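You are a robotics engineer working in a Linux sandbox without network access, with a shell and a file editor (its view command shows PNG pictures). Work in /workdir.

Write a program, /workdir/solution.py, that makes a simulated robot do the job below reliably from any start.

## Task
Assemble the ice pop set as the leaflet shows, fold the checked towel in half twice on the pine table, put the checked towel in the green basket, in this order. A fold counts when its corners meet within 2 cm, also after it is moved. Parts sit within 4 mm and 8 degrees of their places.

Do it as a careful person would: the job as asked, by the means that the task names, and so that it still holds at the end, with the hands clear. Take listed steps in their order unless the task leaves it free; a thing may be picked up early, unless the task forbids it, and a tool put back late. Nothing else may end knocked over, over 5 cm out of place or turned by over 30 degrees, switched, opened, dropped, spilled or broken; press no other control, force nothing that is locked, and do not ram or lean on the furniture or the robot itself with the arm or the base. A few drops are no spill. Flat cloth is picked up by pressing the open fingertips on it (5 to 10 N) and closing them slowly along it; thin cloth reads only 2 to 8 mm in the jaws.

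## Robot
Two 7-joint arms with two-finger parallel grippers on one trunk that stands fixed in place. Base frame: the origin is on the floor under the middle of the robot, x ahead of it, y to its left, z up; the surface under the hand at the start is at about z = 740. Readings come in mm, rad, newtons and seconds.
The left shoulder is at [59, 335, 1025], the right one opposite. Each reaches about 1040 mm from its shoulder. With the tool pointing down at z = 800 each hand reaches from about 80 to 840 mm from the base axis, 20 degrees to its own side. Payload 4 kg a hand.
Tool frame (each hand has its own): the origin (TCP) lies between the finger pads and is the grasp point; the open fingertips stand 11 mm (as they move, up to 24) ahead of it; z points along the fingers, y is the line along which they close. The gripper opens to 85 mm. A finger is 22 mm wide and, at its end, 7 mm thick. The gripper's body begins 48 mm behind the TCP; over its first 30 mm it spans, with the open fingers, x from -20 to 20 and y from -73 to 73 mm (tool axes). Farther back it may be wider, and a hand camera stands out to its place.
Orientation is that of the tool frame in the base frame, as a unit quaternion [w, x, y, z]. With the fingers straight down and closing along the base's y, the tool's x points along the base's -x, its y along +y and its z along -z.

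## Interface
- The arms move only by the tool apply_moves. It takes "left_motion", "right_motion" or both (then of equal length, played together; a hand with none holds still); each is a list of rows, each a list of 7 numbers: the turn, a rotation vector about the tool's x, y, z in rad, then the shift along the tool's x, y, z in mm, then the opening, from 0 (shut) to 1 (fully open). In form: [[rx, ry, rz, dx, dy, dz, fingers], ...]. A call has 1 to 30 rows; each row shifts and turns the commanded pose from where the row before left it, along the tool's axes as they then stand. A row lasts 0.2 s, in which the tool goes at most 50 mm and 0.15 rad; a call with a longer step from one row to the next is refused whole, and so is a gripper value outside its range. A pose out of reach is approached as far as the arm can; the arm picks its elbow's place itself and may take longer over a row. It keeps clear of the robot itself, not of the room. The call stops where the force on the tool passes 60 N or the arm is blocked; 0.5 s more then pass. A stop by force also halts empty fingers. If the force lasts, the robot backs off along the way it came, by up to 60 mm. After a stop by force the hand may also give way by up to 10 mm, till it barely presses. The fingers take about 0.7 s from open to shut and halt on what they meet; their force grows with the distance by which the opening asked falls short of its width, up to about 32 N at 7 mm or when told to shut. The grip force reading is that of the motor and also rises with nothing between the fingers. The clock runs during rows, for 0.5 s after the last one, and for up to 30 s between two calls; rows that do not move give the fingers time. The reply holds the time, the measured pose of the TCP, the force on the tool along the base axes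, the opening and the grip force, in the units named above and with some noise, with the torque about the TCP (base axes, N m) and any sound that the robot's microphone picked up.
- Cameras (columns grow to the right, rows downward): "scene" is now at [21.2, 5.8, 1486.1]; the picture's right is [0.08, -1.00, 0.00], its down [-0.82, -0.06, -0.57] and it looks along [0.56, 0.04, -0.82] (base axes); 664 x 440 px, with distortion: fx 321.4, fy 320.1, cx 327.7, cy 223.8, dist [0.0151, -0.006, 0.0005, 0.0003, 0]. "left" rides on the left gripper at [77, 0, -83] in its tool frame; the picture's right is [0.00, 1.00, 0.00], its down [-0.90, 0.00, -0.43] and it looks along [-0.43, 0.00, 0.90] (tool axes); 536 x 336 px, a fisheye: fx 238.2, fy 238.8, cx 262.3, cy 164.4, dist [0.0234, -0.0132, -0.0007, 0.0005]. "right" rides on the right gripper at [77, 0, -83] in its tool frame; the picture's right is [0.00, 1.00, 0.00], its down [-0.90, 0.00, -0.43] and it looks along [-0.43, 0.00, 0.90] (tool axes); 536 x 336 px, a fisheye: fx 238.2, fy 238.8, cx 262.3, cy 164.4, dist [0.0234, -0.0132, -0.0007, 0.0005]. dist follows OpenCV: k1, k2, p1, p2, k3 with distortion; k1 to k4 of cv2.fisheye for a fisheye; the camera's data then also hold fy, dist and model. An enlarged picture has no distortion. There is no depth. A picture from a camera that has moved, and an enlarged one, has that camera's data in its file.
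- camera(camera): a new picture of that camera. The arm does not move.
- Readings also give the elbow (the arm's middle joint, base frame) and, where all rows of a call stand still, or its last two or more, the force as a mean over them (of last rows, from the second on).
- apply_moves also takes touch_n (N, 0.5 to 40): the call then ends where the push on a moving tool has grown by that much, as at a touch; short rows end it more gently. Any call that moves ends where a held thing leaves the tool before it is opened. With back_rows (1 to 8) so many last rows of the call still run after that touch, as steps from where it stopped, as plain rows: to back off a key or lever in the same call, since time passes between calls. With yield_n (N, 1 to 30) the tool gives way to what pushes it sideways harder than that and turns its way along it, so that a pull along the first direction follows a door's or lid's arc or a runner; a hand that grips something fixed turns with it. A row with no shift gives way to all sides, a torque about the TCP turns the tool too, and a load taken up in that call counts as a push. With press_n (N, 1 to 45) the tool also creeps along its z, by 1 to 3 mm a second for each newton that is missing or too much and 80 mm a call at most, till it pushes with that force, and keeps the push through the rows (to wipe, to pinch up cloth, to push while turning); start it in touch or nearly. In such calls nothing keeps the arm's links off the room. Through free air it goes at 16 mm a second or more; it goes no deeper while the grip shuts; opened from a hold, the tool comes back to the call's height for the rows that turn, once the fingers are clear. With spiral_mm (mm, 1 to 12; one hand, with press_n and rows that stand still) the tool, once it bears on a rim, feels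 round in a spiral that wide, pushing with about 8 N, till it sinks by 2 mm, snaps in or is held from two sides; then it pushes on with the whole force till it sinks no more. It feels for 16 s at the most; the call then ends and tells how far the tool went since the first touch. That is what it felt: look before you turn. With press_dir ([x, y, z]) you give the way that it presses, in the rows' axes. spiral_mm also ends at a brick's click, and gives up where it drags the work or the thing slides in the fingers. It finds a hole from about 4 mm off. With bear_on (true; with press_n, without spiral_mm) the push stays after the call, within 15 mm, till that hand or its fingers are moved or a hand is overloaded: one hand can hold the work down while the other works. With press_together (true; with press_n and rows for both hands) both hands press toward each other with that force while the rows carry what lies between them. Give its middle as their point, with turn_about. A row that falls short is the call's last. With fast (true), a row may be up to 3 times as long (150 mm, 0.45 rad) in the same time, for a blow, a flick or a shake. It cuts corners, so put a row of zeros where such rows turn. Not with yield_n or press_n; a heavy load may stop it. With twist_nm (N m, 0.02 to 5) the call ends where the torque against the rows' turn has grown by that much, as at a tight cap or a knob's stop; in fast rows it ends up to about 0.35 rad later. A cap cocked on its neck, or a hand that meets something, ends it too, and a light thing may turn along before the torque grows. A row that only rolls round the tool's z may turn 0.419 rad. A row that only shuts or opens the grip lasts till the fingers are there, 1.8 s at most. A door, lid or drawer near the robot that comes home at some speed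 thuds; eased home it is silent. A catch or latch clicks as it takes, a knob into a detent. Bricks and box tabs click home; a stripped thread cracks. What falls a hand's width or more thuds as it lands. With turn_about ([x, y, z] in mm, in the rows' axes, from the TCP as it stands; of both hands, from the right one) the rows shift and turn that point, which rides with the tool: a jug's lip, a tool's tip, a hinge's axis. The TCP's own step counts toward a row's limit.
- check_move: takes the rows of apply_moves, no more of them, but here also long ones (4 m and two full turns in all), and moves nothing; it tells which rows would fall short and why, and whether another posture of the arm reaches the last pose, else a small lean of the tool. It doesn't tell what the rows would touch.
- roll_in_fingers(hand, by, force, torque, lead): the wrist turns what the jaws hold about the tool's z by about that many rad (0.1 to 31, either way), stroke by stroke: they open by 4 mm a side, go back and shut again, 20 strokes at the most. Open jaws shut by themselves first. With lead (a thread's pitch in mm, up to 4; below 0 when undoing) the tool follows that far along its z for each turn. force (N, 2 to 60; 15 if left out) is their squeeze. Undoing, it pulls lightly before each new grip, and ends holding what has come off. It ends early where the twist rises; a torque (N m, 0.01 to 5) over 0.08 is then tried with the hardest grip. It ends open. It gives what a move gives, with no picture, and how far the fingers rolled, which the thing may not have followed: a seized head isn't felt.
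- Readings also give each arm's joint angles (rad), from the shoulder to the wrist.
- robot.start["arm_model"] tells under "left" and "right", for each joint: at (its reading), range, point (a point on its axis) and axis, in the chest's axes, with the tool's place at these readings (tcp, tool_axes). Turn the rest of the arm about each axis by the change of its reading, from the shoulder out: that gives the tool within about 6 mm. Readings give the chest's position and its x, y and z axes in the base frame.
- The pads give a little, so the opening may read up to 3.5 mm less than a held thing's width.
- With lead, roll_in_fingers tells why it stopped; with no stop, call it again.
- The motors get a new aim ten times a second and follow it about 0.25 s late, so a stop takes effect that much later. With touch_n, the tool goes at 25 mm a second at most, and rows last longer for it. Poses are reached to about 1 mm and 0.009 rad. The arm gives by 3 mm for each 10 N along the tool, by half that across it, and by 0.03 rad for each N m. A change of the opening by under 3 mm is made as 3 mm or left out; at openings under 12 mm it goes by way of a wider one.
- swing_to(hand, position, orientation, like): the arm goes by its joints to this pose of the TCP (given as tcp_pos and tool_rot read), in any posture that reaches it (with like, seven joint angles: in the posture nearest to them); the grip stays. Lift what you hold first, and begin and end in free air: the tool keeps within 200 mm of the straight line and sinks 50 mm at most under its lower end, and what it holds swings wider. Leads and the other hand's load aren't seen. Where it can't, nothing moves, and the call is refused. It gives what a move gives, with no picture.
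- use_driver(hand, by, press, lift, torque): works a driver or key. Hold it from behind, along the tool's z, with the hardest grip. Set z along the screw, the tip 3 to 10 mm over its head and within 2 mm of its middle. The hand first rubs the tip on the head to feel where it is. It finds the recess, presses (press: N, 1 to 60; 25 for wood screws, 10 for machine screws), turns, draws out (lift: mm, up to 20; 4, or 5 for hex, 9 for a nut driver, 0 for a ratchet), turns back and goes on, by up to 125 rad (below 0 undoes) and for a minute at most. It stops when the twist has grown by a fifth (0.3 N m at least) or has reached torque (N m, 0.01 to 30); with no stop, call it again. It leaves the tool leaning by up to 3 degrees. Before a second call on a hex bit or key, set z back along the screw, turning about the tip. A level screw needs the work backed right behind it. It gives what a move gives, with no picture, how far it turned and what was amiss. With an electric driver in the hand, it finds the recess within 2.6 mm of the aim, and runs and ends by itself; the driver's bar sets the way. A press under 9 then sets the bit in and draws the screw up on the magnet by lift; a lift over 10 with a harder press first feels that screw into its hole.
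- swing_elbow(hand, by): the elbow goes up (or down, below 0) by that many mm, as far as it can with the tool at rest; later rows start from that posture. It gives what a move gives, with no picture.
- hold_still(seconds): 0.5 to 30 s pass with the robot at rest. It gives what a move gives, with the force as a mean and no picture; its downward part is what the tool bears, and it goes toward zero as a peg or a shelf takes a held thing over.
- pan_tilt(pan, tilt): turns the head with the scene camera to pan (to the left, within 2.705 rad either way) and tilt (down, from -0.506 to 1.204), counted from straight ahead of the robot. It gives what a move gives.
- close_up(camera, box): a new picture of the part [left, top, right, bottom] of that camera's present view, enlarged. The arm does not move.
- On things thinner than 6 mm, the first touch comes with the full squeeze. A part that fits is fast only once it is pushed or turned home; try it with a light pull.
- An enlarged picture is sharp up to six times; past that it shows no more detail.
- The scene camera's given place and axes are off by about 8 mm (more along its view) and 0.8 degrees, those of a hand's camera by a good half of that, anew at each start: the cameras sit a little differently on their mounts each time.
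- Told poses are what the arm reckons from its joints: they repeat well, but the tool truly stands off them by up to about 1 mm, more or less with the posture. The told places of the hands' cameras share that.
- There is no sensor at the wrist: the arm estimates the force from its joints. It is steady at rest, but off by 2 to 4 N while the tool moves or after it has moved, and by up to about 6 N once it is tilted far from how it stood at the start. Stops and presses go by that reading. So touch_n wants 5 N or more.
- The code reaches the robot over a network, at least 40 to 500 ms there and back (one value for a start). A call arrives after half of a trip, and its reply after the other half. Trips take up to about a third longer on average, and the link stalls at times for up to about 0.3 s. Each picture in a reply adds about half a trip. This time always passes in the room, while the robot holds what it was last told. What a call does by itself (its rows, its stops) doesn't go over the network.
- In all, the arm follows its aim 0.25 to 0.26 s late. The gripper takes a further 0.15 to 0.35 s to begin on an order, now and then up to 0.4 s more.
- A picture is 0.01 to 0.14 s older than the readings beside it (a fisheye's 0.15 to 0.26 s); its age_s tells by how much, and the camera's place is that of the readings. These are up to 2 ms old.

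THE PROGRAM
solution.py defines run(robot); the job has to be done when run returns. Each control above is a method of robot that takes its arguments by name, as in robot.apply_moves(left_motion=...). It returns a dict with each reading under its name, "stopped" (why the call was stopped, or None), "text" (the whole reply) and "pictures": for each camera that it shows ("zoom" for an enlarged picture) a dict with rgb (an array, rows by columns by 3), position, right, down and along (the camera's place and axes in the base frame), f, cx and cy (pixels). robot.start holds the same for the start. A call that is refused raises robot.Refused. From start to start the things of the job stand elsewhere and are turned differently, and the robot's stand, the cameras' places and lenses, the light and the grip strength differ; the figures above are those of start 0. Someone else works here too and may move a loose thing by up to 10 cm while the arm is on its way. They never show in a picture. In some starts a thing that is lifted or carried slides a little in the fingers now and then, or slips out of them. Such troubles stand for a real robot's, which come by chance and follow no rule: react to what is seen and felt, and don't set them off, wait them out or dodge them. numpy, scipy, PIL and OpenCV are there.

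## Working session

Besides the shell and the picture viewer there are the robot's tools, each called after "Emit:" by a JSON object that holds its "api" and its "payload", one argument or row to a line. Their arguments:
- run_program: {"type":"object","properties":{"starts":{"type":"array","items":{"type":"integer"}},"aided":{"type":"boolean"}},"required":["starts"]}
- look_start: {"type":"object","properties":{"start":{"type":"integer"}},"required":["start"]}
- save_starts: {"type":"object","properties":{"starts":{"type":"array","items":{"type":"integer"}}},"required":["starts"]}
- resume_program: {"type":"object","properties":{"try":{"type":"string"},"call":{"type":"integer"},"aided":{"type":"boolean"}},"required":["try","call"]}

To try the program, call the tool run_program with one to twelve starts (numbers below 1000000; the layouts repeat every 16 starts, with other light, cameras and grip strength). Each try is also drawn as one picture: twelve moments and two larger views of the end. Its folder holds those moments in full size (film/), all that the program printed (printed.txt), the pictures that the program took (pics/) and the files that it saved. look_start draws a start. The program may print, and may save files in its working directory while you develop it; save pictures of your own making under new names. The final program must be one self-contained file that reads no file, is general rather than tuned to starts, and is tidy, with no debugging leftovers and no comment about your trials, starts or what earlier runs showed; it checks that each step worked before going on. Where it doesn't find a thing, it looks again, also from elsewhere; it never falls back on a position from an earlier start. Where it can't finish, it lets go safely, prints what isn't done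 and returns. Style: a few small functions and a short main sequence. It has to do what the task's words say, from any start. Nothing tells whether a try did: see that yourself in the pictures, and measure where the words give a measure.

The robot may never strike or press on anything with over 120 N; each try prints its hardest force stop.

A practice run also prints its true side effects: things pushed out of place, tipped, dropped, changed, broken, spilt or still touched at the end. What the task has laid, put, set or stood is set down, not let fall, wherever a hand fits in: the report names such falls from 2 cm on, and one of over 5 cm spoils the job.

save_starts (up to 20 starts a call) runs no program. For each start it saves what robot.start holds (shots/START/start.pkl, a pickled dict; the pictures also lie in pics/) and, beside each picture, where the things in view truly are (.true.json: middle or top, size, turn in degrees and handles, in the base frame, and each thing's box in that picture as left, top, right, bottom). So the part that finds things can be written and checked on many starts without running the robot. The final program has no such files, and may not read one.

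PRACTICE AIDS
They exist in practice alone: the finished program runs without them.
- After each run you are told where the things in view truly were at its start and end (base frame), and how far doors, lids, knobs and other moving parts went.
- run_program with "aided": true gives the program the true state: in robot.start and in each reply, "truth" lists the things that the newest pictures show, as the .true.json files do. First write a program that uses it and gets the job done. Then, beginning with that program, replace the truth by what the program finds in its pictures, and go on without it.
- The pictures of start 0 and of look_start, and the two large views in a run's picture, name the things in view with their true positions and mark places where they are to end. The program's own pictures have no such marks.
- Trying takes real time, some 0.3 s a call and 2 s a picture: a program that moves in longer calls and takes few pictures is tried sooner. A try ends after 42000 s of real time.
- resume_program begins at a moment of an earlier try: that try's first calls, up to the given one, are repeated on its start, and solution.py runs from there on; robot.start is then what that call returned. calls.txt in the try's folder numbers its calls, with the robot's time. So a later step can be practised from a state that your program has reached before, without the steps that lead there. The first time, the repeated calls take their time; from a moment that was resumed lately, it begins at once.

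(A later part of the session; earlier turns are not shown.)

```bash
cd /workdir && cat src/a_base.py src/b_kin.py src/c_rig.py
```

```text
"""Assembles the ice pop set, folds the checked towel twice and lays it in the green basket.

Lengths are in mm, angles in rad and forces in N. A pose is a pair (position, rotation matrix).
"""
from dataclasses import dataclass, replace
from functools import cache, partial
from itertools import islice

import cv2
import numpy as np
from scipy import ndimage
from scipy.optimize import least_squares
from scipy.spatial import ConvexHull, KDTree
from scipy.spatial.transform import Rotation
from scipy.stats import theilslopes

UP = np.array([0.0, 0.0, 1.0])
TABLE = 740.0


class Unfinished(Exception):
    """A step could not be done."""


class Mishap(Exception):
    """Something was not as expected; the step is tried again after a new look."""


# ---------------------------------------------------------------- geometry

def norm(v):
    return np.linalg.norm(v, axis=-1)


def unit(v):
    v = np.asarray(v, float)
    return v / np.maximum(norm(v), 1e-9)[..., None]


def turn(rotation_vector):
    return Rotation.from_rotvec(rotation_vector).as_matrix()


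def turn_of(matrix):
    return Rotation.from_matrix(matrix).as_rotvec()


def turn_onto(a, b):
    """The smallest rotation vector that takes the unit vector a to b."""
    return unit(np.cross(a, b)) * np.arctan2(norm(np.cross(a, b)), a @ b)


def heading(angle):
    angle = np.asarray(angle, float)
    return np.stack([np.cos(angle), np.sin(angle), 0 * angle], axis=-1)


def frame(z, y):
    """The rotation whose z axis is z and whose y axis is nearest to y."""
    z = unit(z)
    x = unit(np.cross(y, z))
    return np.stack(np.broadcast_arrays(x, np.cross(z, x), z), axis=-1)


def shifted(pose, by):
    return pose[0] + by, pose[1]


def backed(pose, by):
    """The pose drawn back along the fingers."""
    return pose[0] - by * pose[1][..., 2], pose[1]


# ---------------------------------------------------------------- the arms

UPPER_ARM, FOREARM, WRIST_TO_TCP = 420.8, 314.4, 309.5
JOINT_LOW = np.array([-1.9, -0.9, -3.05, 0.035, -2.6, 0.12, -2.95])
JOINT_HIGH = np.array([1.9, 2.2, 3.05, 2.53, 2.6, 2.04, 2.95])
SIDE = {"left": 1.0, "right": -1.0}
FULL_OPENING = 85.0
CAMERA_ON_HAND = np.array([77.0, 0.0, -83.0])


def posture(hand, p, R):
    """Joint angles with the elbow up for N tool poses, and the room left to their limits."""
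    p, R, side = np.reshape(p, (-1, 3)), np.reshape(R, (-1, 3, 3)), SIDE[hand]
    reach = p - WRIST_TO_TCP * R[:, :, 2] - [60.0, 335.0 * side, 1025.0]
    length = norm(reach)
    lift = np.arccos(np.clip((UPPER_ARM**2 - FOREARM**2 + length**2) / (2 * length * UPPER_ARM), -1, 1))
    bend = np.arccos(np.clip((length**2 - UPPER_ARM**2 - FOREARM**2) / (2 * FOREARM * UPPER_ARM), -1, 1))
    swivel, lean = np.arctan2(reach[:, 1], reach[:, 0]), np.arccos(reach[:, 2] / length) - lift
    forearm = Rotation.from_euler("ZY", np.column_stack([swivel, lean + bend])).as_matrix()
    wrist = forearm.transpose(0, 2, 1) @ R * [-1, -1, 1]
    q = np.column_stack([
        -side * swivel, lean, 0 * lean, bend, side * np.arctan2(wrist[:, 1, 2], wrist[:, 0, 2]),
        np.arccos(np.clip(wrist[:, 2, 2], -1, 1)), side * np.arctan2(wrist[:, 2, 1], -wrist[:, 2, 0])])
    room = np.minimum(q - JOINT_LOW, JOINT_HIGH - q).min(axis=1)
    return q, np.minimum(room, (UPPER_ARM + FOREARM - 6 - length) / 60)


def fingertip(opening):
    """How far the fingertips stand ahead of the TCP."""
    return np.sqrt(57.15**2 - (opening / 2 - 6) ** 2) - 33


def between(a, b, step=45.0):
    """Poses one row apart on the straight way from a to b."""
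    swing = turn_of(a[1].T @ b[1])
    rows = int(max(norm(b[0] - a[0]) / step, norm(swing) / 0.14)) + 1
    return [(a[0] + (b[0] - a[0]) * t, a[1] @ turn(swing * t)) for t in np.arange(1, rows + 1) / rows]


def sweep(hand, a, b):
    """Poses on the straight way from a to b, turned as evenly moving joints would turn the tool."""
    first, last = (posture(hand, *pose)[0][0] for pose in (a, b))
    side, poses = SIDE[hand], []
    for t in (0.2, 0.4, 0.6, 0.8):
        q = first + (last - first) * t
        arm = Rotation.from_euler("ZY", [-side * q[0], q[1] + q[3]])
        wrist = Rotation.from_euler("ZYZ", [side * q[4], q[5], side * q[6]])
        poses.append((a[0] + (b[0] - a[0]) * t, (arm * wrist).as_matrix() * [-1, -1, 1]))
    return [*poses, b]


def viewpoint(eye, target, azimuth):
    """The tool pose that puts the hand's camera at eye, on that side of the hand, facing target."""
    R = frame(np.subtract(target, eye), -np.cross(UP, heading(azimuth))) @ turn([0, 0.2, 0])
    return eye - R @ CAMERA_ON_HAND, R


# ---------------------------------------------------------------- moving and looking

class View:
    """An undistorted picture with its camera, whose told place can be corrected."""

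    def __init__(self, camera, picture, mount, error, hands):
        self.camera, self.mount, self.rgb = camera, mount, picture["rgb"]
        self.hands = [p + box(*part) @ R.T for p, R, opening in hands for part in gripper(opening)[:9]]
        self.likeness = cache(partial(likeness, self.rgb))
        self.f, self.centre = picture["f"], np.array([picture["cx"], picture["cy"]])
        self.told_eye = np.array(picture["position"], float)
        self.told_axes = np.column_stack([picture[k] for k in ("right", "down", "along")])
        self.size = np.array(self.rgb.shape[1::-1])
        self.correct(error)

    def correct(self, error):
        self.eye = self.told_eye + self.mount @ error[:3]
        self.axes = turn(self.mount @ error[3:]) @ self.told_axes

    def project(self, points):
        local = (points - self.eye) @ self.axes
        return self.centre + self.f * local[..., :2] / np.maximum(local[..., 2:], 1.0)

    def rays(self, pixels):
        flat = (pixels - self.centre) / self.f
        return unit(np.concatenate([flat, np.ones_like(flat[..., :1])], axis=-1) @ self.axes.T)

    def on_level(self, pixels, z):
        rays = self.rays(pixels)
        return self.eye + rays * ((z - self.eye[2]) / rays[..., 2])[..., None]

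    def shows(self, points, border=1):
        pixels = self.project(points)
        return ((pixels > border) & (pixels < self.size - 1 - border)).all(axis=-1)

    def read(self, image, points):
        return sample(image, self.project(points))


def sample(image, pixels):
    """The image's values at these pixel positions, interpolated."""
    flat = pixels.reshape(-1, 2).astype(np.float32)
    padded = np.zeros((len(flat) // 1024 + 1, 1024, 2), np.float32)
    padded.reshape(-1, 2)[:len(flat)] = flat
    values = cv2.remap(image, padded, None, cv2.INTER_LINEAR, borderMode=cv2.BORDER_CONSTANT)
    values = values.reshape(-1, *image.shape[2:])[:len(flat)]
    return values.reshape(pixels.shape[:-1] + image.shape[2:])


class Rig:
    """The robot, with the poses last asked of its hands and the errors of its cameras."""

    def __init__(self, robot):
        self.robot, self.state = robot, robot.start
        self.aim = {hand: self.pose(hand) for hand in SIDE}
        self.opening = {hand: FULL_OPENING for hand in SIDE}
        self.lens = dict(robot.start["pictures"])
        self.error = {camera: np.zeros(6) for camera in self.lens}

    def call(self, control, **arguments):
        reply = getattr(self.robot, control)(**arguments)
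        if "left_tcp_pos" in reply:
            self.state = reply
        return reply

    def pose(self, hand):
        w, x, y, z = self.state[hand + "_tool_rot"]
        return np.array(self.state[hand + "_tcp_pos"]), Rotation.from_quat([x, y, z, w]).as_matrix()

    def width(self, hand):
        return self.state[hand + "_gripper_width"]

    def force(self, hand):
        return np.array(self.state[hand + "_ft_force"])

    def rows(self, hand, way, openings=None):
        rows, (p0, R0) = [], self.aim[hand]
        for (p, R), opening in zip(way, openings or [self.opening[hand]] * len(way)):
            rows.append([*map(float, turn_of(R0.T @ R)), *map(float, R0.T @ (p - p0)),
                         float(opening) / FULL_OPENING])
            p0, R0 = p, R
        return rows

    def follow(self, ways, openings=None, **options):
        """Plays one row for each pose in ways, a list for each hand. False if that was cut short."""
        rows = {hand: self.rows(hand, way, openings) for hand, way in ways.items()}
        for first in range(0, len(next(iter(rows.values()))), 30):
            motions = {hand + "_motion": rows[hand][first:first + 30] for hand in ways}
            reply = self.call("apply_moves", **motions, **options)
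            for hand in ways:
                self.opening[hand] = motions[hand + "_motion"][-1][6] * FULL_OPENING
            if reply["stopped"] or "out of reach" in reply["text"]:
                self.aim.update({hand: self.pose(hand) for hand in ways})
                return False
        self.aim.update({hand: way[-1] for hand, way in ways.items()})
        return True

    def route(self, hand, poses, step=45.0):
        stops = [self.aim[hand], *poses]
        return [pose for a, b in zip(stops, stops[1:]) for pose in between(a, b, step)]

    def move(self, hand, *poses, step=45.0, **options):
        """Goes in straight lines through the poses. False if that was cut short."""
        way = self.route(hand, poses, step)
        return self.follow({hand: way + way[-1:]}, **options)

    def go(self, hand, *poses, **options):
        if not self.move(hand, *poses, **options):
            raise Mishap(f"the {hand} hand was stopped ({self.state['stopped'] or 'out of reach'})")

    def grip(self, hand, *openings):
        return self.follow({hand: [self.aim[hand]] * len(openings)}, list(openings))

    def reaches(self, hand, poses):
        """Whether the arm could go in straight lines through the poses."""
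        way = self.route(hand, poses)
        rows = self.rows(hand, way[::-(len(way) // 30 + 1)][::-1])
        return "every row is in reach" in self.call("check_move", **{hand + "_motion": rows})["text"]

    def travel(self, hand, pose):
        """Goes to a pose in free air, turning the way that the wrist allows."""
        joints, now = posture(hand, *pose)[0][0], self.state[hand + "_joint angles"]
        poses = sweep(hand, self.aim[hand], pose)
        elbow_up = abs(now[0]) < 2 and now[1] > -0.9 and abs(now[2]) < 1.2 and now[5] > 0
        if elbow_up and self.reaches(hand, poses):
            return self.go(hand, *poses)
        x, y, z, w = map(float, Rotation.from_matrix(pose[1]).as_quat())
        self.call("swing_to", hand=hand, position=list(map(float, pose[0])),
                  orientation=[w, x, y, z], like=list(map(float, joints)))
        self.aim[hand] = pose

    def face_table(self):
        self.call("pan_tilt", pan=0.05, tilt=0.95)
        self.lens["scene"] = self.call("camera", camera="scene")["pictures"]["scene"]

    def look(self, camera, point, radius):
        """A picture from that camera, as it stands, of what lies within radius of point."""
        lens = self.lens[camera]
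        eye = lens["position"]
        axes = np.column_stack([lens[k] for k in ("right", "down", "along")])
        mount = np.eye(3)
        if camera in SIDE:
            p, mount = self.pose(camera)
            eye, axes = p + mount @ CAMERA_ON_HAND, mount @ frame([-0.43, 0, 0.9], [-0.9, 0, -0.43])
        x, y, depth = (point - eye) @ axes
        depth = max(depth, 0.3 * np.hypot(x, y))
        corners = (np.array([[-1, -1], [1, -1], [1, 1], [-1, 1]]) * radius + [x, y]) / depth
        if camera in SIDE:
            corners = unit(corners) * np.arctan(norm(corners))[:, None]
        u, v = (corners * lens["f"] + [lens["cx"], lens["cy"]]).T
        size = np.array(lens["rgb"].shape[1::-1])
        low = np.clip([max(u[0], u[3]), max(v[0], v[1])], 0, size - 24)
        high = np.clip([min(u[1], u[2]), min(v[2], v[3])], low + 24, size)
        reply = self.call("close_up", camera=camera, box=[*map(float, low), *map(float, high)])
        hands = [(*self.pose(hand), self.width(hand)) for hand in SIDE]
        return View(camera, reply["pictures"]["zoom"], mount, self.error[camera], hands)
```

```bash
cd /workdir && cat dev/hooks.py dev/cloth.py dev/c2.py src/i_towel.py
```

```text
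# ================= dev hooks
import pickle, builtins, traceback, time
np.set_printoptions(suppress=True,linewidth=200,precision=2)
_f=open('out.txt','w')
def say(*a): builtins.print(*a,file=_f,flush=True)
LOG=[]; TAG=['']; TRUTH=[None]; RIG=[None]
def tag(t): TAG[0]=t
def layout(robot):
    K=[484.8,465.7,514.6,473.3,460.3,419.4,445.2,427.5,491.6,540.1,535.4,480.1,493.4,537.8,430.1,483.1]
    return int(np.argmin(np.abs(np.array(K)-robot.start['left_tcp_pos'][0])))
_call=Rig.call
def _c(self,control,**k):
    RIG[0]=self
    try: r=_call(self,control,**k)
    except self.robot.Refused as e:
        say('REFUSED',control,str(e)[:200]); raise
    if r.get('truth'): TRUTH[0]=r['truth']
    if control=='check_move':
        if 'every row is in reach' not in r['text']: say('  check:',r['text'][:230].replace('\n',' '))
    elif 'left_tcp_pos' in r:
        extra=[l for l in r['text'].split('\n') if l and not any(l.startswith(a) for a in ['time_s','left_','right_','chest','head','stops so far']) and 'allow a turn' not in l and not(TAG[0]=='lower' and 'as much as was asked' in l)]
        hs=[h for h in SIDE if h+'_motion' in k or k.get('hand')==h]
        for h in hs:
            if VERBOSE or extra or control!='apply_moves':
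                say(f"  {r['time_s']:.1f}",TAG[0],control[:5],h[0],np.round(r[h+'_tcp_pos'],1),'F',r[h+'_ft_force'],'w',r[h+'_gripper_width'],r[h+'_grip_force'],'q',np.round(r[h+'_joint angles'],1),' '.join(extra)[:160])
    return r
Rig.call=_c
VERBOSE=False
_look=Rig.look
def _l(self,camera,point,radius):
    v=_look(self,camera,point,radius)
    LOG.append(dict(tag=TAG[0],camera=camera,point=np.array(point),radius=radius,png=cv2.imencode('.jpg',v.rgb[...,::-1],[cv2.IMWRITE_JPEG_QUALITY,97,cv2.IMWRITE_JPEG_SAMPLING_FACTOR,cv2.IMWRITE_JPEG_SAMPLING_FACTOR_444])[1],jpg=True,f=v.f,centre=v.centre,eye=v.told_eye,axes=v.told_axes,mount=v.mount,error=self.error[camera].copy(),
        hands={h:(*self.pose(h),self.width(h)) for h in SIDE},elbows={h:self.state[h+'_elbow'] for h in SIDE},t=self.state['time_s'],truth=TRUTH[0]))
    return v
Rig.look=_l
def now(): return RIG[0].state['time_s']
def desc(t):
    if t is None: return 'None'
    T=[u for u in TRUTH[0] or [] if t.kind in u['name'] and ('stick' in u['name'])==(t.kind in STICKS) and 'centre' in u]; e=''
    if T:
        u=min(T,key=lambda u:norm(t.p-u['centre'])); d=t.p-u['centre']+(25.5*UP if t.kind=='rack' else 0); e=f" e{d[0]:.1f},{d[1]:.1f},{d[2]:.1f} T{u.get('tilt',0):.0f}"
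    return f"{t.kind[:3]} {t.p[0]:.0f},{t.p[1]:.0f},{t.p[2]:.0f} t{np.degrees(np.arccos(np.clip(t.axis[2],-1,1))):.0f} s{t.seen*100:.0f}"+e
def wrap(name,show=None):
    f=globals()[name]
    def g(*a,**k):
        old=TAG[0]; TAG[0]=name; n=len(LOG)
        try: r=f(*a,**k)
        except Mishap as e:
            if not getattr(e,'said',0): say(f'{now():.0f} !! MISHAP in',name,e); e.said=1
            raise
        finally: TAG[0]=old
        if show:
            s=show(r,*a,**k)
            if s: say(f'{now():.0f} #{len(LOG)}',name,s)
        return r
    globals()[name]=g
FITS=[]
_fit=fit
def fit(thing,views,others=(),reaches=COARSE):
    r=_fit(thing,views,others,reaches); FITS.append(r); del FITS[:-14]; return r
deg=lambda R:np.degrees(np.arccos(-R[2,2]))
BENCH=[]
def _stock(b,views):
    BENCH.append((len(LOG),[(t.kind,t.p,t.R,t.seen) for t in [b.rack,b.board,*b.loose]],list(b.filled),b.clutter.astype(np.float32)))
    return f"filled {b.filled} "+' | '.join(desc(t) for t in [b.rack,*b.loose])
wrap('calibrate',lambda r,*a:f'{r:.2f}'); wrap('survey'); wrap('first_survey'); wrap('take_stock',_stock)
wrap('measure',lambda r,*a:desc(r)+' '+'/'.join(f'{t.seen*100:.0f}' for t in FITS[-2*len(a[1]):][1::2]))
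wrap('is_seated',lambda r,s,v,o:(f"{r} {desc(FITS[-1])} dev {deviation(FITS[-1],s)[0]:.1f}" if len(v)==3 or FITS[-1].seen>.15 else ''))
wrap('pick_up',lambda r,rig,b,p:f"{r} {p.part.kind} seat {p.seat} c{p.cost:.1f} {deg(p.pick[1]):.0f}>{deg(p.place[1]):.0f} w{p.hold.width:.0f}:{rig.width('left')} g{rig.state['left_grip_force']}")
wrap('held_part',lambda r,rig,k,h,o:f"slid {r[1].p-h.p} {np.degrees(turn_of(h.R.T@r[1].R)).round()}")
wrap('lower',lambda r,rig,pose,d:f"{r} d{rig.pose('left')[0]-pose[0]} F{rig.force('left')}")
wrap('put_down',lambda r,rig,b,p:desc(b.rack)); wrap('transfer'); wrap('track_rack'); wrap('set_aside'); wrap('withdraw')
def run(robot):
    TRUTH[0]=robot.start.get('truth')
    try: job(robot)
    except Exception: say(traceback.format_exc()); builtins.print('EXC')
    say('END',now())
    pickle.dump(RIG[0].error,open('err.pkl','wb')); pickle.dump(LOG,open('log.pkl','wb')); pickle.dump(BENCH,open('bench.pkl','wb'))

# ================= cloth experiment helpers
def together(rig, stops, step=45.0, **opt):
    ways={h:[] for h in stops[0]}; last=dict(rig.aim)
    for stop in stops:
        n=max(len(between(last[h],stop[h],step)) for h in stop)
        for h in stop:
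            a,b=last[h],stop[h]; sw=turn_of(a[1].T@b[1])
            ways[h]+=[(a[0]+(b[0]-a[0])*t,a[1]@turn(sw*t)) for t in np.arange(1,n+1)/n]
        last=stop
    return rig.follow({h:w+w[-1:] for h,w in ways.items()},**opt)
def T(name): return [t for t in TRUTH[0] if t['name']==name][0]
def snap(rig,name,point,r=260,cam='scene'):
    tag(name); rig.look(cam,np.array(point,float),r); tag('')
    try: t=T('checked towel')
    except IndexError: return
    C=np.array(t['own_corners']); d=lambda i,j:int(norm(C[i]-C[j]))
    say(f'{now():.0f}',name,'GAPS',[d(*p) for p in[(0,3),(1,2),(0,1),(3,2),(0,2),(1,3)]],'open',t.get('lies_open'),'top',int(t['top_z']),'rel',(C[1:]-C[0]).astype(int).tolist())
def sheet_now():
    """middle, across (away from robot), along (to the left), length, width"""
    C=np.array(T('checked towel')['corners'],float); C[:,2]=TABLE
    m=C.mean(0); C=C[np.argsort(np.arctan2(*(C-m)[:,1::-1].T))]   # near-right, far-right, far-left, near-left
    v=(C[2]+C[3]-C[0]-C[1])/2; u=(C[1]+C[2]-C[0]-C[3])/2
    return m,np.cross(unit(v),UP),unit(v),norm(v),norm(u)
def tipped(tip,R,w=0): return tip-R[:,2]*fingertip(w),R
def press(rig,hands,openings,force):
    rig.follow({h:[rig.aim[h]]*len(openings) for h in hands},list(openings),press_n=force)
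    for h in hands: rig.aim[h]=(rig.pose(h)[0]-UP*.3*force,rig.aim[h][1])
def resync(rig,*hands):
    for h in hands: rig.aim[h]=(rig.pose(h)[0],rig.aim[h][1])
def fold1(rig):
    m,u,v,L,W=sheet_now()
    G={h:(m+v*SIDE[h]*(L/2-17),frame(-UP,u*SIDE[h])) for h in SIDE}
    for h in ('right','left'): rig.opening[h]=56; rig.travel(h,shifted(G[h],UP*210))
    together(rig,[{h:tipped(P+UP*9,R,56) for h,(P,R) in G.items()}])
    press(rig,SIDE,[56]*6,7); press(rig,SIDE,[42,28,14,0,0,0],7)
    say('pinch w',[rig.width(h) for h in SIDE])
    s0=np.clip(560-m[0],40,135)
    def at(s,z,a=0): return {h:tipped(P+v*SIDE[h]*4+u*(s0+s)+UP*(z+1),turn(v*np.radians(a))@R) for h,(P,R) in G.items()}
    together(rig,[at(-s0,175),at(-280,170),at(-270,160),at(-190,125),at(-35,25,15),at(0,12,15)],28)
    rig.follow({h:[rig.aim[h]]*2 for h in SIDE},[30,30])
    together(rig,[{h:backed(rig.aim[h],50) for h in SIDE},{h:(backed(rig.aim[h],50)[0]+UP*130,G[h][1]) for h in SIDE}],30)
    resync(rig,*SIDE)
    together(rig,[{'left':(np.array([380,560,1080.]),G['left'][1]),'right':shifted(rig.aim['right'],[-50,-60,0])}])
    snap(rig,'fold1',m,300)
def slide(rig,edge,over,x,force=9):
    """drags the piece so that its right end overhangs"""
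    m,u,v,L,W=sheet_now()
    inset=over+35; S=m-v*(L/2-inset); w=75
    R=frame(-UP,-u); goal=np.array([x,edge-over+inset,TABLE])
    rig.opening['right']=w
    rig.travel('right',(S+UP*110,R)); rig.go('right',tipped(S+UP*11,R,w))
    press(rig,['right'],[w]*6,force)
    z=UP*(rig.aim['right'][0][2]-TABLE); z0=rig.pose('right')[0][2]
    rig.move('right',(goal+z,frame(-UP,[-1,0,0])),step=20,press_n=force); say('  slide F',rig.force('right'),'z',z0,rig.pose('right')[0][2])
    resync(rig,'right'); up=shifted(rig.aim['right'],UP*120)
    rig.move('right',up) or rig.go('right',up); resync(rig,'right')
    rig.go('right',shifted(rig.aim['right'],[0,edge-130-goal[1],60]))
    snap(rig,'slid',goal+[0,60,0],230)
    m,u,v,L1,W=sheet_now(); say('  over',round(edge-(m+v*(L1/2-L))[1],1),'yaw',np.degrees(np.arctan2(u[1],u[0])).round(1),'L,W',round(L),round(L1),round(W))
    return m+v*(L1-L)/2,u,v,L,W
def edge_frame(u,slant,pitch):
    v=np.cross(UP,u)
    return turn(-u*np.radians(pitch))@frame(v*np.cos(np.radians(slant))+u*np.sin(np.radians(slant)),-UP)
def take_edge(rig,piece,edge,offset,slant=0,thick=3):
    m,u,v,L,W=piece
    def tip_at(t):
        P=m+u*offset; y=edge-4-11*abs(np.sin(np.radians(t)-np.arctan2(u[1],u[0])))
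        P=P+v*(y-P[1])/v[1]; return P+UP*thick
    t=next(t for t in range(slant,60,5) if min(posture('right',*tipped(tip_at(t)-v*d,edge_frame(u,t,0)))[1][0] for d in (0,45))>.02)
    R=edge_frame(u,t,0); tip=tip_at(t)
    rig.opening['right']=85
    rig.travel('right',tipped(tip-v*55+UP*170,edge_frame(u,t,40)))
    rig.go('right',tipped(tip-v*45+UP*60,R),tipped(tip-v*45-UP*12,R),tipped(tip-UP*12,R),step=35)
    ws=[60,35,14,0,0]
    rig.follow({'right':[tipped(tip-UP*12*w/85,R) for w in ws]},ws)
    snap(rig,'flat',tip,70,'right')
    flap=L/2-(m-tip)@v
    say('  flat w',rig.width('right'),'slant',t,'flap',round(flap,1),'F',rig.force('right'),'err',rig.pose('right')[0]-rig.aim['right'][0])
    return tip,t,flap
def fold2(rig,piece,edge,V):
    m,u,v,L,W=piece
    tip,t,flap=take_edge(rig,piece,edge,V['off'])
    r=L/2-flap; C=tip+v*r; C[2]=TABLE
    def at(s,z,pitch): return tipped(C+v*s+UP*z,edge_frame(u,t,pitch))
    pe=V['pe']; ze=15+(pe-100)*.25
    rig.go('right',at(-r+5,35,15),at(-.65*r,.6*r,60),at(0,.97*r,95),step=30)
    snap(rig,'top2',C+UP*80,260)
    rig.go('right',at(.5*r,.8*r,pe),at(.83*r,.45*r,pe),at(r+V['pull'],ze,pe),step=25)
    snap(rig,'down2',C+v*r,90,'right')
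    rig.grip('right',14,14)
    p,R=rig.aim['right']
    rig.go('right',(p+v*25+UP*6,R),(p+v*35+UP*60,R),step=12)
    rig.go('right',(p+UP*170,R))
    rig.travel('right',(np.array([450,edge-50,1000.]),edge_frame(u,t,90)))
    snap(rig,'fold2',C+v*r*.5,190)
def stow(rig,piece,edge,V,B):
    b=np.array(B['top']); b[2]=TABLE; a=np.radians(B['yaw']); left=heading(a)*np.sign(np.sin(a)); far=np.cross(left,UP)
    rim=np.array([b+left*s+far*f+UP*z for z in (20,35,50) for s in np.linspace(-157,157,60) for f in (-107,107)]+[b+left*s+far*f+UP*z for z in (20,35,50) for s in (-157,157) for f in np.linspace(-107,107,40)])
    def wp(s,z,pitch,t): return tipped(b+far*5+left*s+UP*z,edge_frame(far,t,pitch))
    def choose(s,z,pitch,t0):
        c=sorted((abs(t-t0)+.3*abs(p-pitch)+1.5*dz,dz,p,t) for t in range(0,65,5) for p in range(45,101,5) for dz in (0,5,10,15))
        for _,dz,p,t in c:
            P=wp(s,z+dz,p,t)
            if posture('right',*P)[1][0]>.1 and box_gaps((rim-P[0])@P[1],gripper(16)).min()>5: return s,z+dz,p,t
    t_end=choose(-92,20,75,0)[3]; t_start=choose(175,240,55,0)[3]
    tip,t,flap=take_edge(rig,piece,edge,0,max(t_end,t_start-20),6)
    m,u,v,L,W=piece; r=L-flap
    way={0:[(180,r+80,55),(180,r+22,55),(90,r-5,55),(-55,80,60),(-92,20,75)],
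         1:[(140,r+80,70),(140,r+10,70),(60,r-25,65),(-55,90,60),(-92,20,75)]}[V['path']]
    W=[choose(*k,t) for k in way]; say('  way',np.array(W).astype(int).tolist())
    def at(s,z,pitch): return tipped(tip+v*s+UP*z,edge_frame(u,t,pitch))
    rig.go('right',at(5,35,15),at(.4*r,.6*r,50),at(r*.8,r+80,70),step=30)
    snap(rig,'hang',tip+v*r*.8+UP*200,200)
    W=[wp(*k) for k in W]
    rig.go('right',W[0],step=30)
    rig.go('right',*W[1:],step=20)
    snap(rig,'in',b,200)
    rig.grip('right',16,16)
    p,R=rig.aim['right']
    rig.go('right',(p-left*12+UP*15,R),(p-left*25+UP*45,R),step=10)
    rig.go('right',(p+UP*150,R),(np.array([550,-500,1000.]),R))
    snap(rig,'end',b,190)
def take_edge(rig,piece,edge,offset,t,thick=3):
    m,u,v,L,W=piece
    tip=edge_tip(piece,edge,offset,t)+UP*thick
    R=edge_frame(u,t,0)
    rig.opening['right']=85
    rig.travel('right',tipped(tip-v*55+UP*170,edge_frame(u,t,40)))
    rig.go('right',tipped(tip-v*45+UP*60,R),tipped(tip-v*45-UP*12,R),tipped(tip-UP*12,R),step=35)
    ws=[60,35,14,0,0]
    rig.follow({'right':[tipped(tip-UP*12*w/85,R) for w in ws]},ws)
    snap(rig,'flat',tip,70,'right')
    flap=L/2-(m-tip)@v
    say('  flat w',rig.width('right'),'slant',t,'flap',round(flap,1),'F',rig.force('right'))
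    return flap
def edge_tip(piece,edge,offset,t):
    m,u,v,L,W=piece
    P=m+u*offset; y=edge-4-11*abs(np.sin(np.radians(t)-np.arctan2(u[1],u[0])))
    return P+v*(y-P[1])/v[1]
def fold2(rig,piece,edge,V):
    m,u,v,L,W=piece; D=L-27
    UPW=[(5,35,15),(40,200,50),(20,D-60,65),(-30,D+15,65)]
    OUT=[[(-20,D-90,70),(200,300,90),(430,150,105)],[(30,D+5,70),(130,D-45,80),(290,320,95),(430,150,105)]][V['lay']]
    def at(t,s,z,pitch): return tipped(edge_tip(piece,edge,V['off'],t)+v*s+UP*z,edge_frame(u,t,pitch))
    t=next(t for t in range(0,60,5) if min(posture('right',*at(t,*k))[1][0] for k in [(-45,0,0),(0,0,0),*UPW,*OUT,(45,15,V['pe'])])>.04)
    flap=take_edge(rig,piece,edge,V['off'],t)
    base=edge_tip(piece,edge,V['off'],t)
    rig.go('right',*[at(t,*k) for k in UPW],step=30)
    snap(rig,'hang1',base+UP*250,330)
    rig.go('right',*[at(t,*k) for k in OUT],step=30)
    snap(rig,'drag',base+v*230+UP*60,280)
    r=L/2-flap
    rig.go('right',at(t,350,200,95),at(t,265,.95*r,85),step=30)
    snap(rig,'top2',base+v*130+u*35,200); snap(rig,'top2r',base+v*100+u*35,170,'right')
    C=np.array(T('checked towel')['own_corners']); B=C[np.argsort(C[:,2])[:2]].mean(0); B[2]=TABLE
    goal=B+u*(W/2+V['off'])+v*flap; say('  B',np.round((B-base)@np.array([u,v]).T+[W/2+V['off'],0]))
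    def to(s,z,pitch): return tipped(goal+v*s+UP*z,edge_frame(u,t,pitch))
    pe=V['pe']
    rig.go('right',to(r,.97*r,85),to(.5*r,.8*r,60),to(.17*r,.45*r,pe),to(V['pull'],20,pe),step=25)
    snap(rig,'down2',goal,90,'right')
    rig.grip('right',16,16)
    p,R=rig.aim['right']
    rig.go('right',(p-v*25+UP*4,R),(p-v*40+UP*50,R),step=12)
    rig.go('right',(p+UP*170-v*40,R))
    rig.travel('right',viewpoint(goal+v*60+UP*400+[-60,0,0],goal+v*100+u*35,np.pi))
    snap(rig,'fold2r',goal+v*100+u*35,190,'right')
    rig.go('right',shifted(rig.aim['right'],[0,-200,-60]))
    snap(rig,'fold2',goal+v*100+u*35,190)
def stow(rig,piece,edge,V,B):
    off=V['off2']
    b=np.array(B['top']); b[2]=TABLE; a=np.radians(B['yaw']); left=heading(a)*np.sign(np.sin(a)); far=np.cross(left,UP)
    rim=np.array([b+left*s+far*f+UP*z for z in (20,35,50) for s in np.linspace(-157,157,60) for f in (-107,107)]+[b+left*s+far*f+UP*z for z in (20,35,50) for s in (-157,157) for f in np.linspace(-107,107,40)])
    def wp(s,z,pitch,t): return tipped(b+far*(off+5)+left*s+UP*z,edge_frame(far,t,pitch))
    def choose(s,z,pitch,t0):
        c=sorted((abs(t-t0)+.3*abs(p-pitch)+1.5*dz,dz,p,t) for t in range(-20,65,5) for p in range(45,101,5) for dz in (0,5,10,15))
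        for _,dz,p,t in c:
            P=wp(s,z+dz,p,t)
            if posture('right',*P)[1][0]>.1 and box_gaps((rim-P[0])@P[1],gripper(28)).min()>4: return s,z+dz,p,t
    t_end=choose(-88,22,65,0)[3]; t_start=choose(175,240,55,0)[3]
    m,u,v,L,W=piece
    t=next(t for t in range(max(t_end,t_start-20,0),60,5) if min(posture('right',*tipped(edge_tip(piece,edge,off,t)-v*d,edge_frame(u,t,0)))[1][0] for d in (0,45))>.03)
    flap=take_edge(rig,piece,edge,off,t,5); tip=edge_tip(piece,edge,off,t)
    r=L-flap
    way={0:[(175,r+80,55),(175,r+22,55),(90,r-5,55),(-55,80,60),(-88,22,65)],
         1:[(135,r+80,70),(135,r+10,70),(60,r-20,65),(-55,90,60),(-88,22,65)]}[V['path']]
    W=[choose(*k,t) for k in way]; say('  way',np.array(W).astype(int).tolist())
    def at(s,z,pitch): return tipped(tip+v*s+UP*z,edge_frame(u,t,pitch))
    rig.go('right',at(5,35,15),at(.4*r,.6*r,50),at(r*.8,r+80,70),step=30)
    snap(rig,'hang',tip+v*r*.8+UP*200,200)
    W=[wp(*k) for k in W]
    rig.go('right',W[0],step=30)
    rig.go('right',*W[1:],step=20)
    snap(rig,'in',b,200)
    rig.grip('right',28,28)
    p,R=rig.aim['right']
    rig.go('right',(p-left*12+UP*15,R),(p-left*25+UP*45,R),step=10)
    rig.go('right',(p+UP*150,R),(np.array([550,-500,1000.]),R))
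    snap(rig,'end',b,190)
def job(robot):
    rig=Rig(robot); L=layout(robot)
    B=T('towel basket'); edge=T('pine table')['top'][1]-930
    k=[0,1,2,3,4,5,6,7,9,10,11,15].index(L)
    V=dict(lay=k%2,pe=[45,60][k//2%2],off=[-35,-18,-35][k//4],off2=[-35,-20][k//2%2],pull=0,path=int(k%3==1),over=33)
    say(V)
    first_survey(rig)
    rig.go('left',shifted(rig.aim['left'],[-60,300,0]))
    snap(rig,'flat0',TOWEL_AREA,330); snap(rig,'basket',[800,-100,740],330); snap(rig,'edge',[450,-480,740],260)
    fold1(rig)
    piece=slide(rig,edge,V['over'],sheet_now()[0][0]); piece=(piece[0]-piece[2]*(497-piece[3])/2,*piece[1:3],497,157)
    fold2(rig,piece,edge,V)
    piece=slide(rig,edge,V['over'],min(sheet_now()[0][0],470))
    stow(rig,piece,edge,V,B)


# ---------------------------------------------------------------- finding the towel, the basket and the edge

TOWEL_LENGTH, TOWEL_WIDTH = 497.0, 314.0


@dataclass
class Sheet:
    """A rectangle on the table: the middle of its right end, the way to its left end, and its size."""
    end: np.ndarray
    left: np.ndarray
    length: float
    width: float

    @property
    def far(self):
        return np.cross(self.left, UP)

    def at(self, along, across=0.0, height=0.0):
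        return self.end + self.left * along + self.far * across + UP * height

    def beyond(self, points):
        """How far outside the rectangle the points lie."""
        offsets = points - self.at(self.length / 2)
        return np.maximum(abs(offsets @ self.left) - self.length / 2, abs(offsets @ self.far) - self.width / 2)


def largest_patch(mask):
    labels, count = ndimage.label(mask)
    return mask & (labels == 1 + np.argmax(np.bincount(labels.ravel(), minlength=count + 2)[1:]))


def cloth_points(view):
    """Where the picture shows the towel, as points just above the table."""
    grid = table_grid((150, -700), (1150, 400), 1.5, TABLE + 3)
    red = ndimage.binary_opening(view.read(view.likeness("towel"), grid) > 0.7, np.ones((7, 7)))
    if red.sum() < 300:
        raise Mishap("the towel was not seen")
    pale = view.read(view.likeness("pale"), grid)
    cloth = (ndimage.distance_transform_edt(~red) < 22) & (pale > np.median(pale[red]) - 0.1)
    cloth = ndimage.binary_fill_holes(ndimage.binary_opening(cloth | red, np.ones((3, 3))))
    return grid[largest_patch(cloth)] - 3 * UP


def borders(points, along, across):
    """Stations 6 mm apart along the points, but for the outer ones, and the least and most across at each."""
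    stations, index = np.unique(np.round(points @ along / 6), return_inverse=True)
    inner = np.arange(len(stations))[2:-2]
    return [6 * stations[inner], *[np.array(extreme(points @ across, index, inner))
                                   for extreme in (ndimage.minimum, ndimage.maximum)]]


def sheet_of(points):
    """The rectangle that the points fill, set square to its near side."""
    angle = np.radians(cv2.minAreaRect(points[:, :2].astype(np.float32))[2])
    left = heading((angle - np.pi / 4) % (np.pi / 2) + np.pi / 4)
    stations, near, _ = borders(points, left, np.cross(left, UP))
    left = unit(left + np.cross(left, UP) * theilslopes(near, stations)[0])
    far = np.cross(left, UP)
    near_side, far_side = np.median(borders(points, left, far)[1:], axis=1)
    right_end, left_end = np.median(borders(points, far, left)[1:], axis=1)
    end = far * (near_side + far_side) / 2 + left * right_end + UP * TABLE
    return Sheet(end, left, left_end - right_end, far_side - near_side)


def right_part(points, length=170.0):
    """The rectangle of the towel's right end alone."""
    return sheet_of(points[points[:, 1] < np.percentile(points[:, 1], 1) + length])


def find_edge(view, sheet):
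    """The y of the table's right edge beside the towel: where the wood gives way to the paler floor."""
    x, y = sheet.end[0], sheet.end[1] - 3
    grid = table_grid((x - 110, y - 250), (x + 110, y + 10), 1.0, TABLE)
    step = sum(ndimage.gaussian_filter1d(view.read(image, grid), 1.5, order=1) * sign for image, sign in
               ((view.likeness("pale"), -3), (np.log(view.rgb[..., 0] + np.float32(4)), 1)))
    score = np.percentile(step * view.shows(grid, 4), 30, axis=0)
    if score.max() < 0.02:
        raise Mishap("the table's edge was not seen")
    return grid[0, np.argmax(score), 1]


def find_basket(view):
    """The basket's floor."""
    grid = table_grid((450, -600), (1200, 400), 3, TABLE + 25)
    green = largest_patch(view.read(view.likeness("basket"), grid) > 0.5)
    if green.sum() < 1500:
        raise Mishap("the basket was not seen")
    corners = cv2.boxPoints(cv2.minAreaRect(grid[green][:, :2].astype(np.float32)))
    side = np.append(max(corners[:2] - corners[1:3], key=norm), 0)
    basket = Thing("basket", np.append(corners.mean(axis=0), TABLE), frame(UP, side * np.sign(side[1])))
    basket = fit(basket, [view], reaches=(20, 15, 10, *COARSE))
    if basket.seen < 0.4:
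        raise Mishap("the basket was not made out")
    return Sheet(basket.at([0, -157, 0]), basket.R[:, 1], 314.0, 214.0)
```

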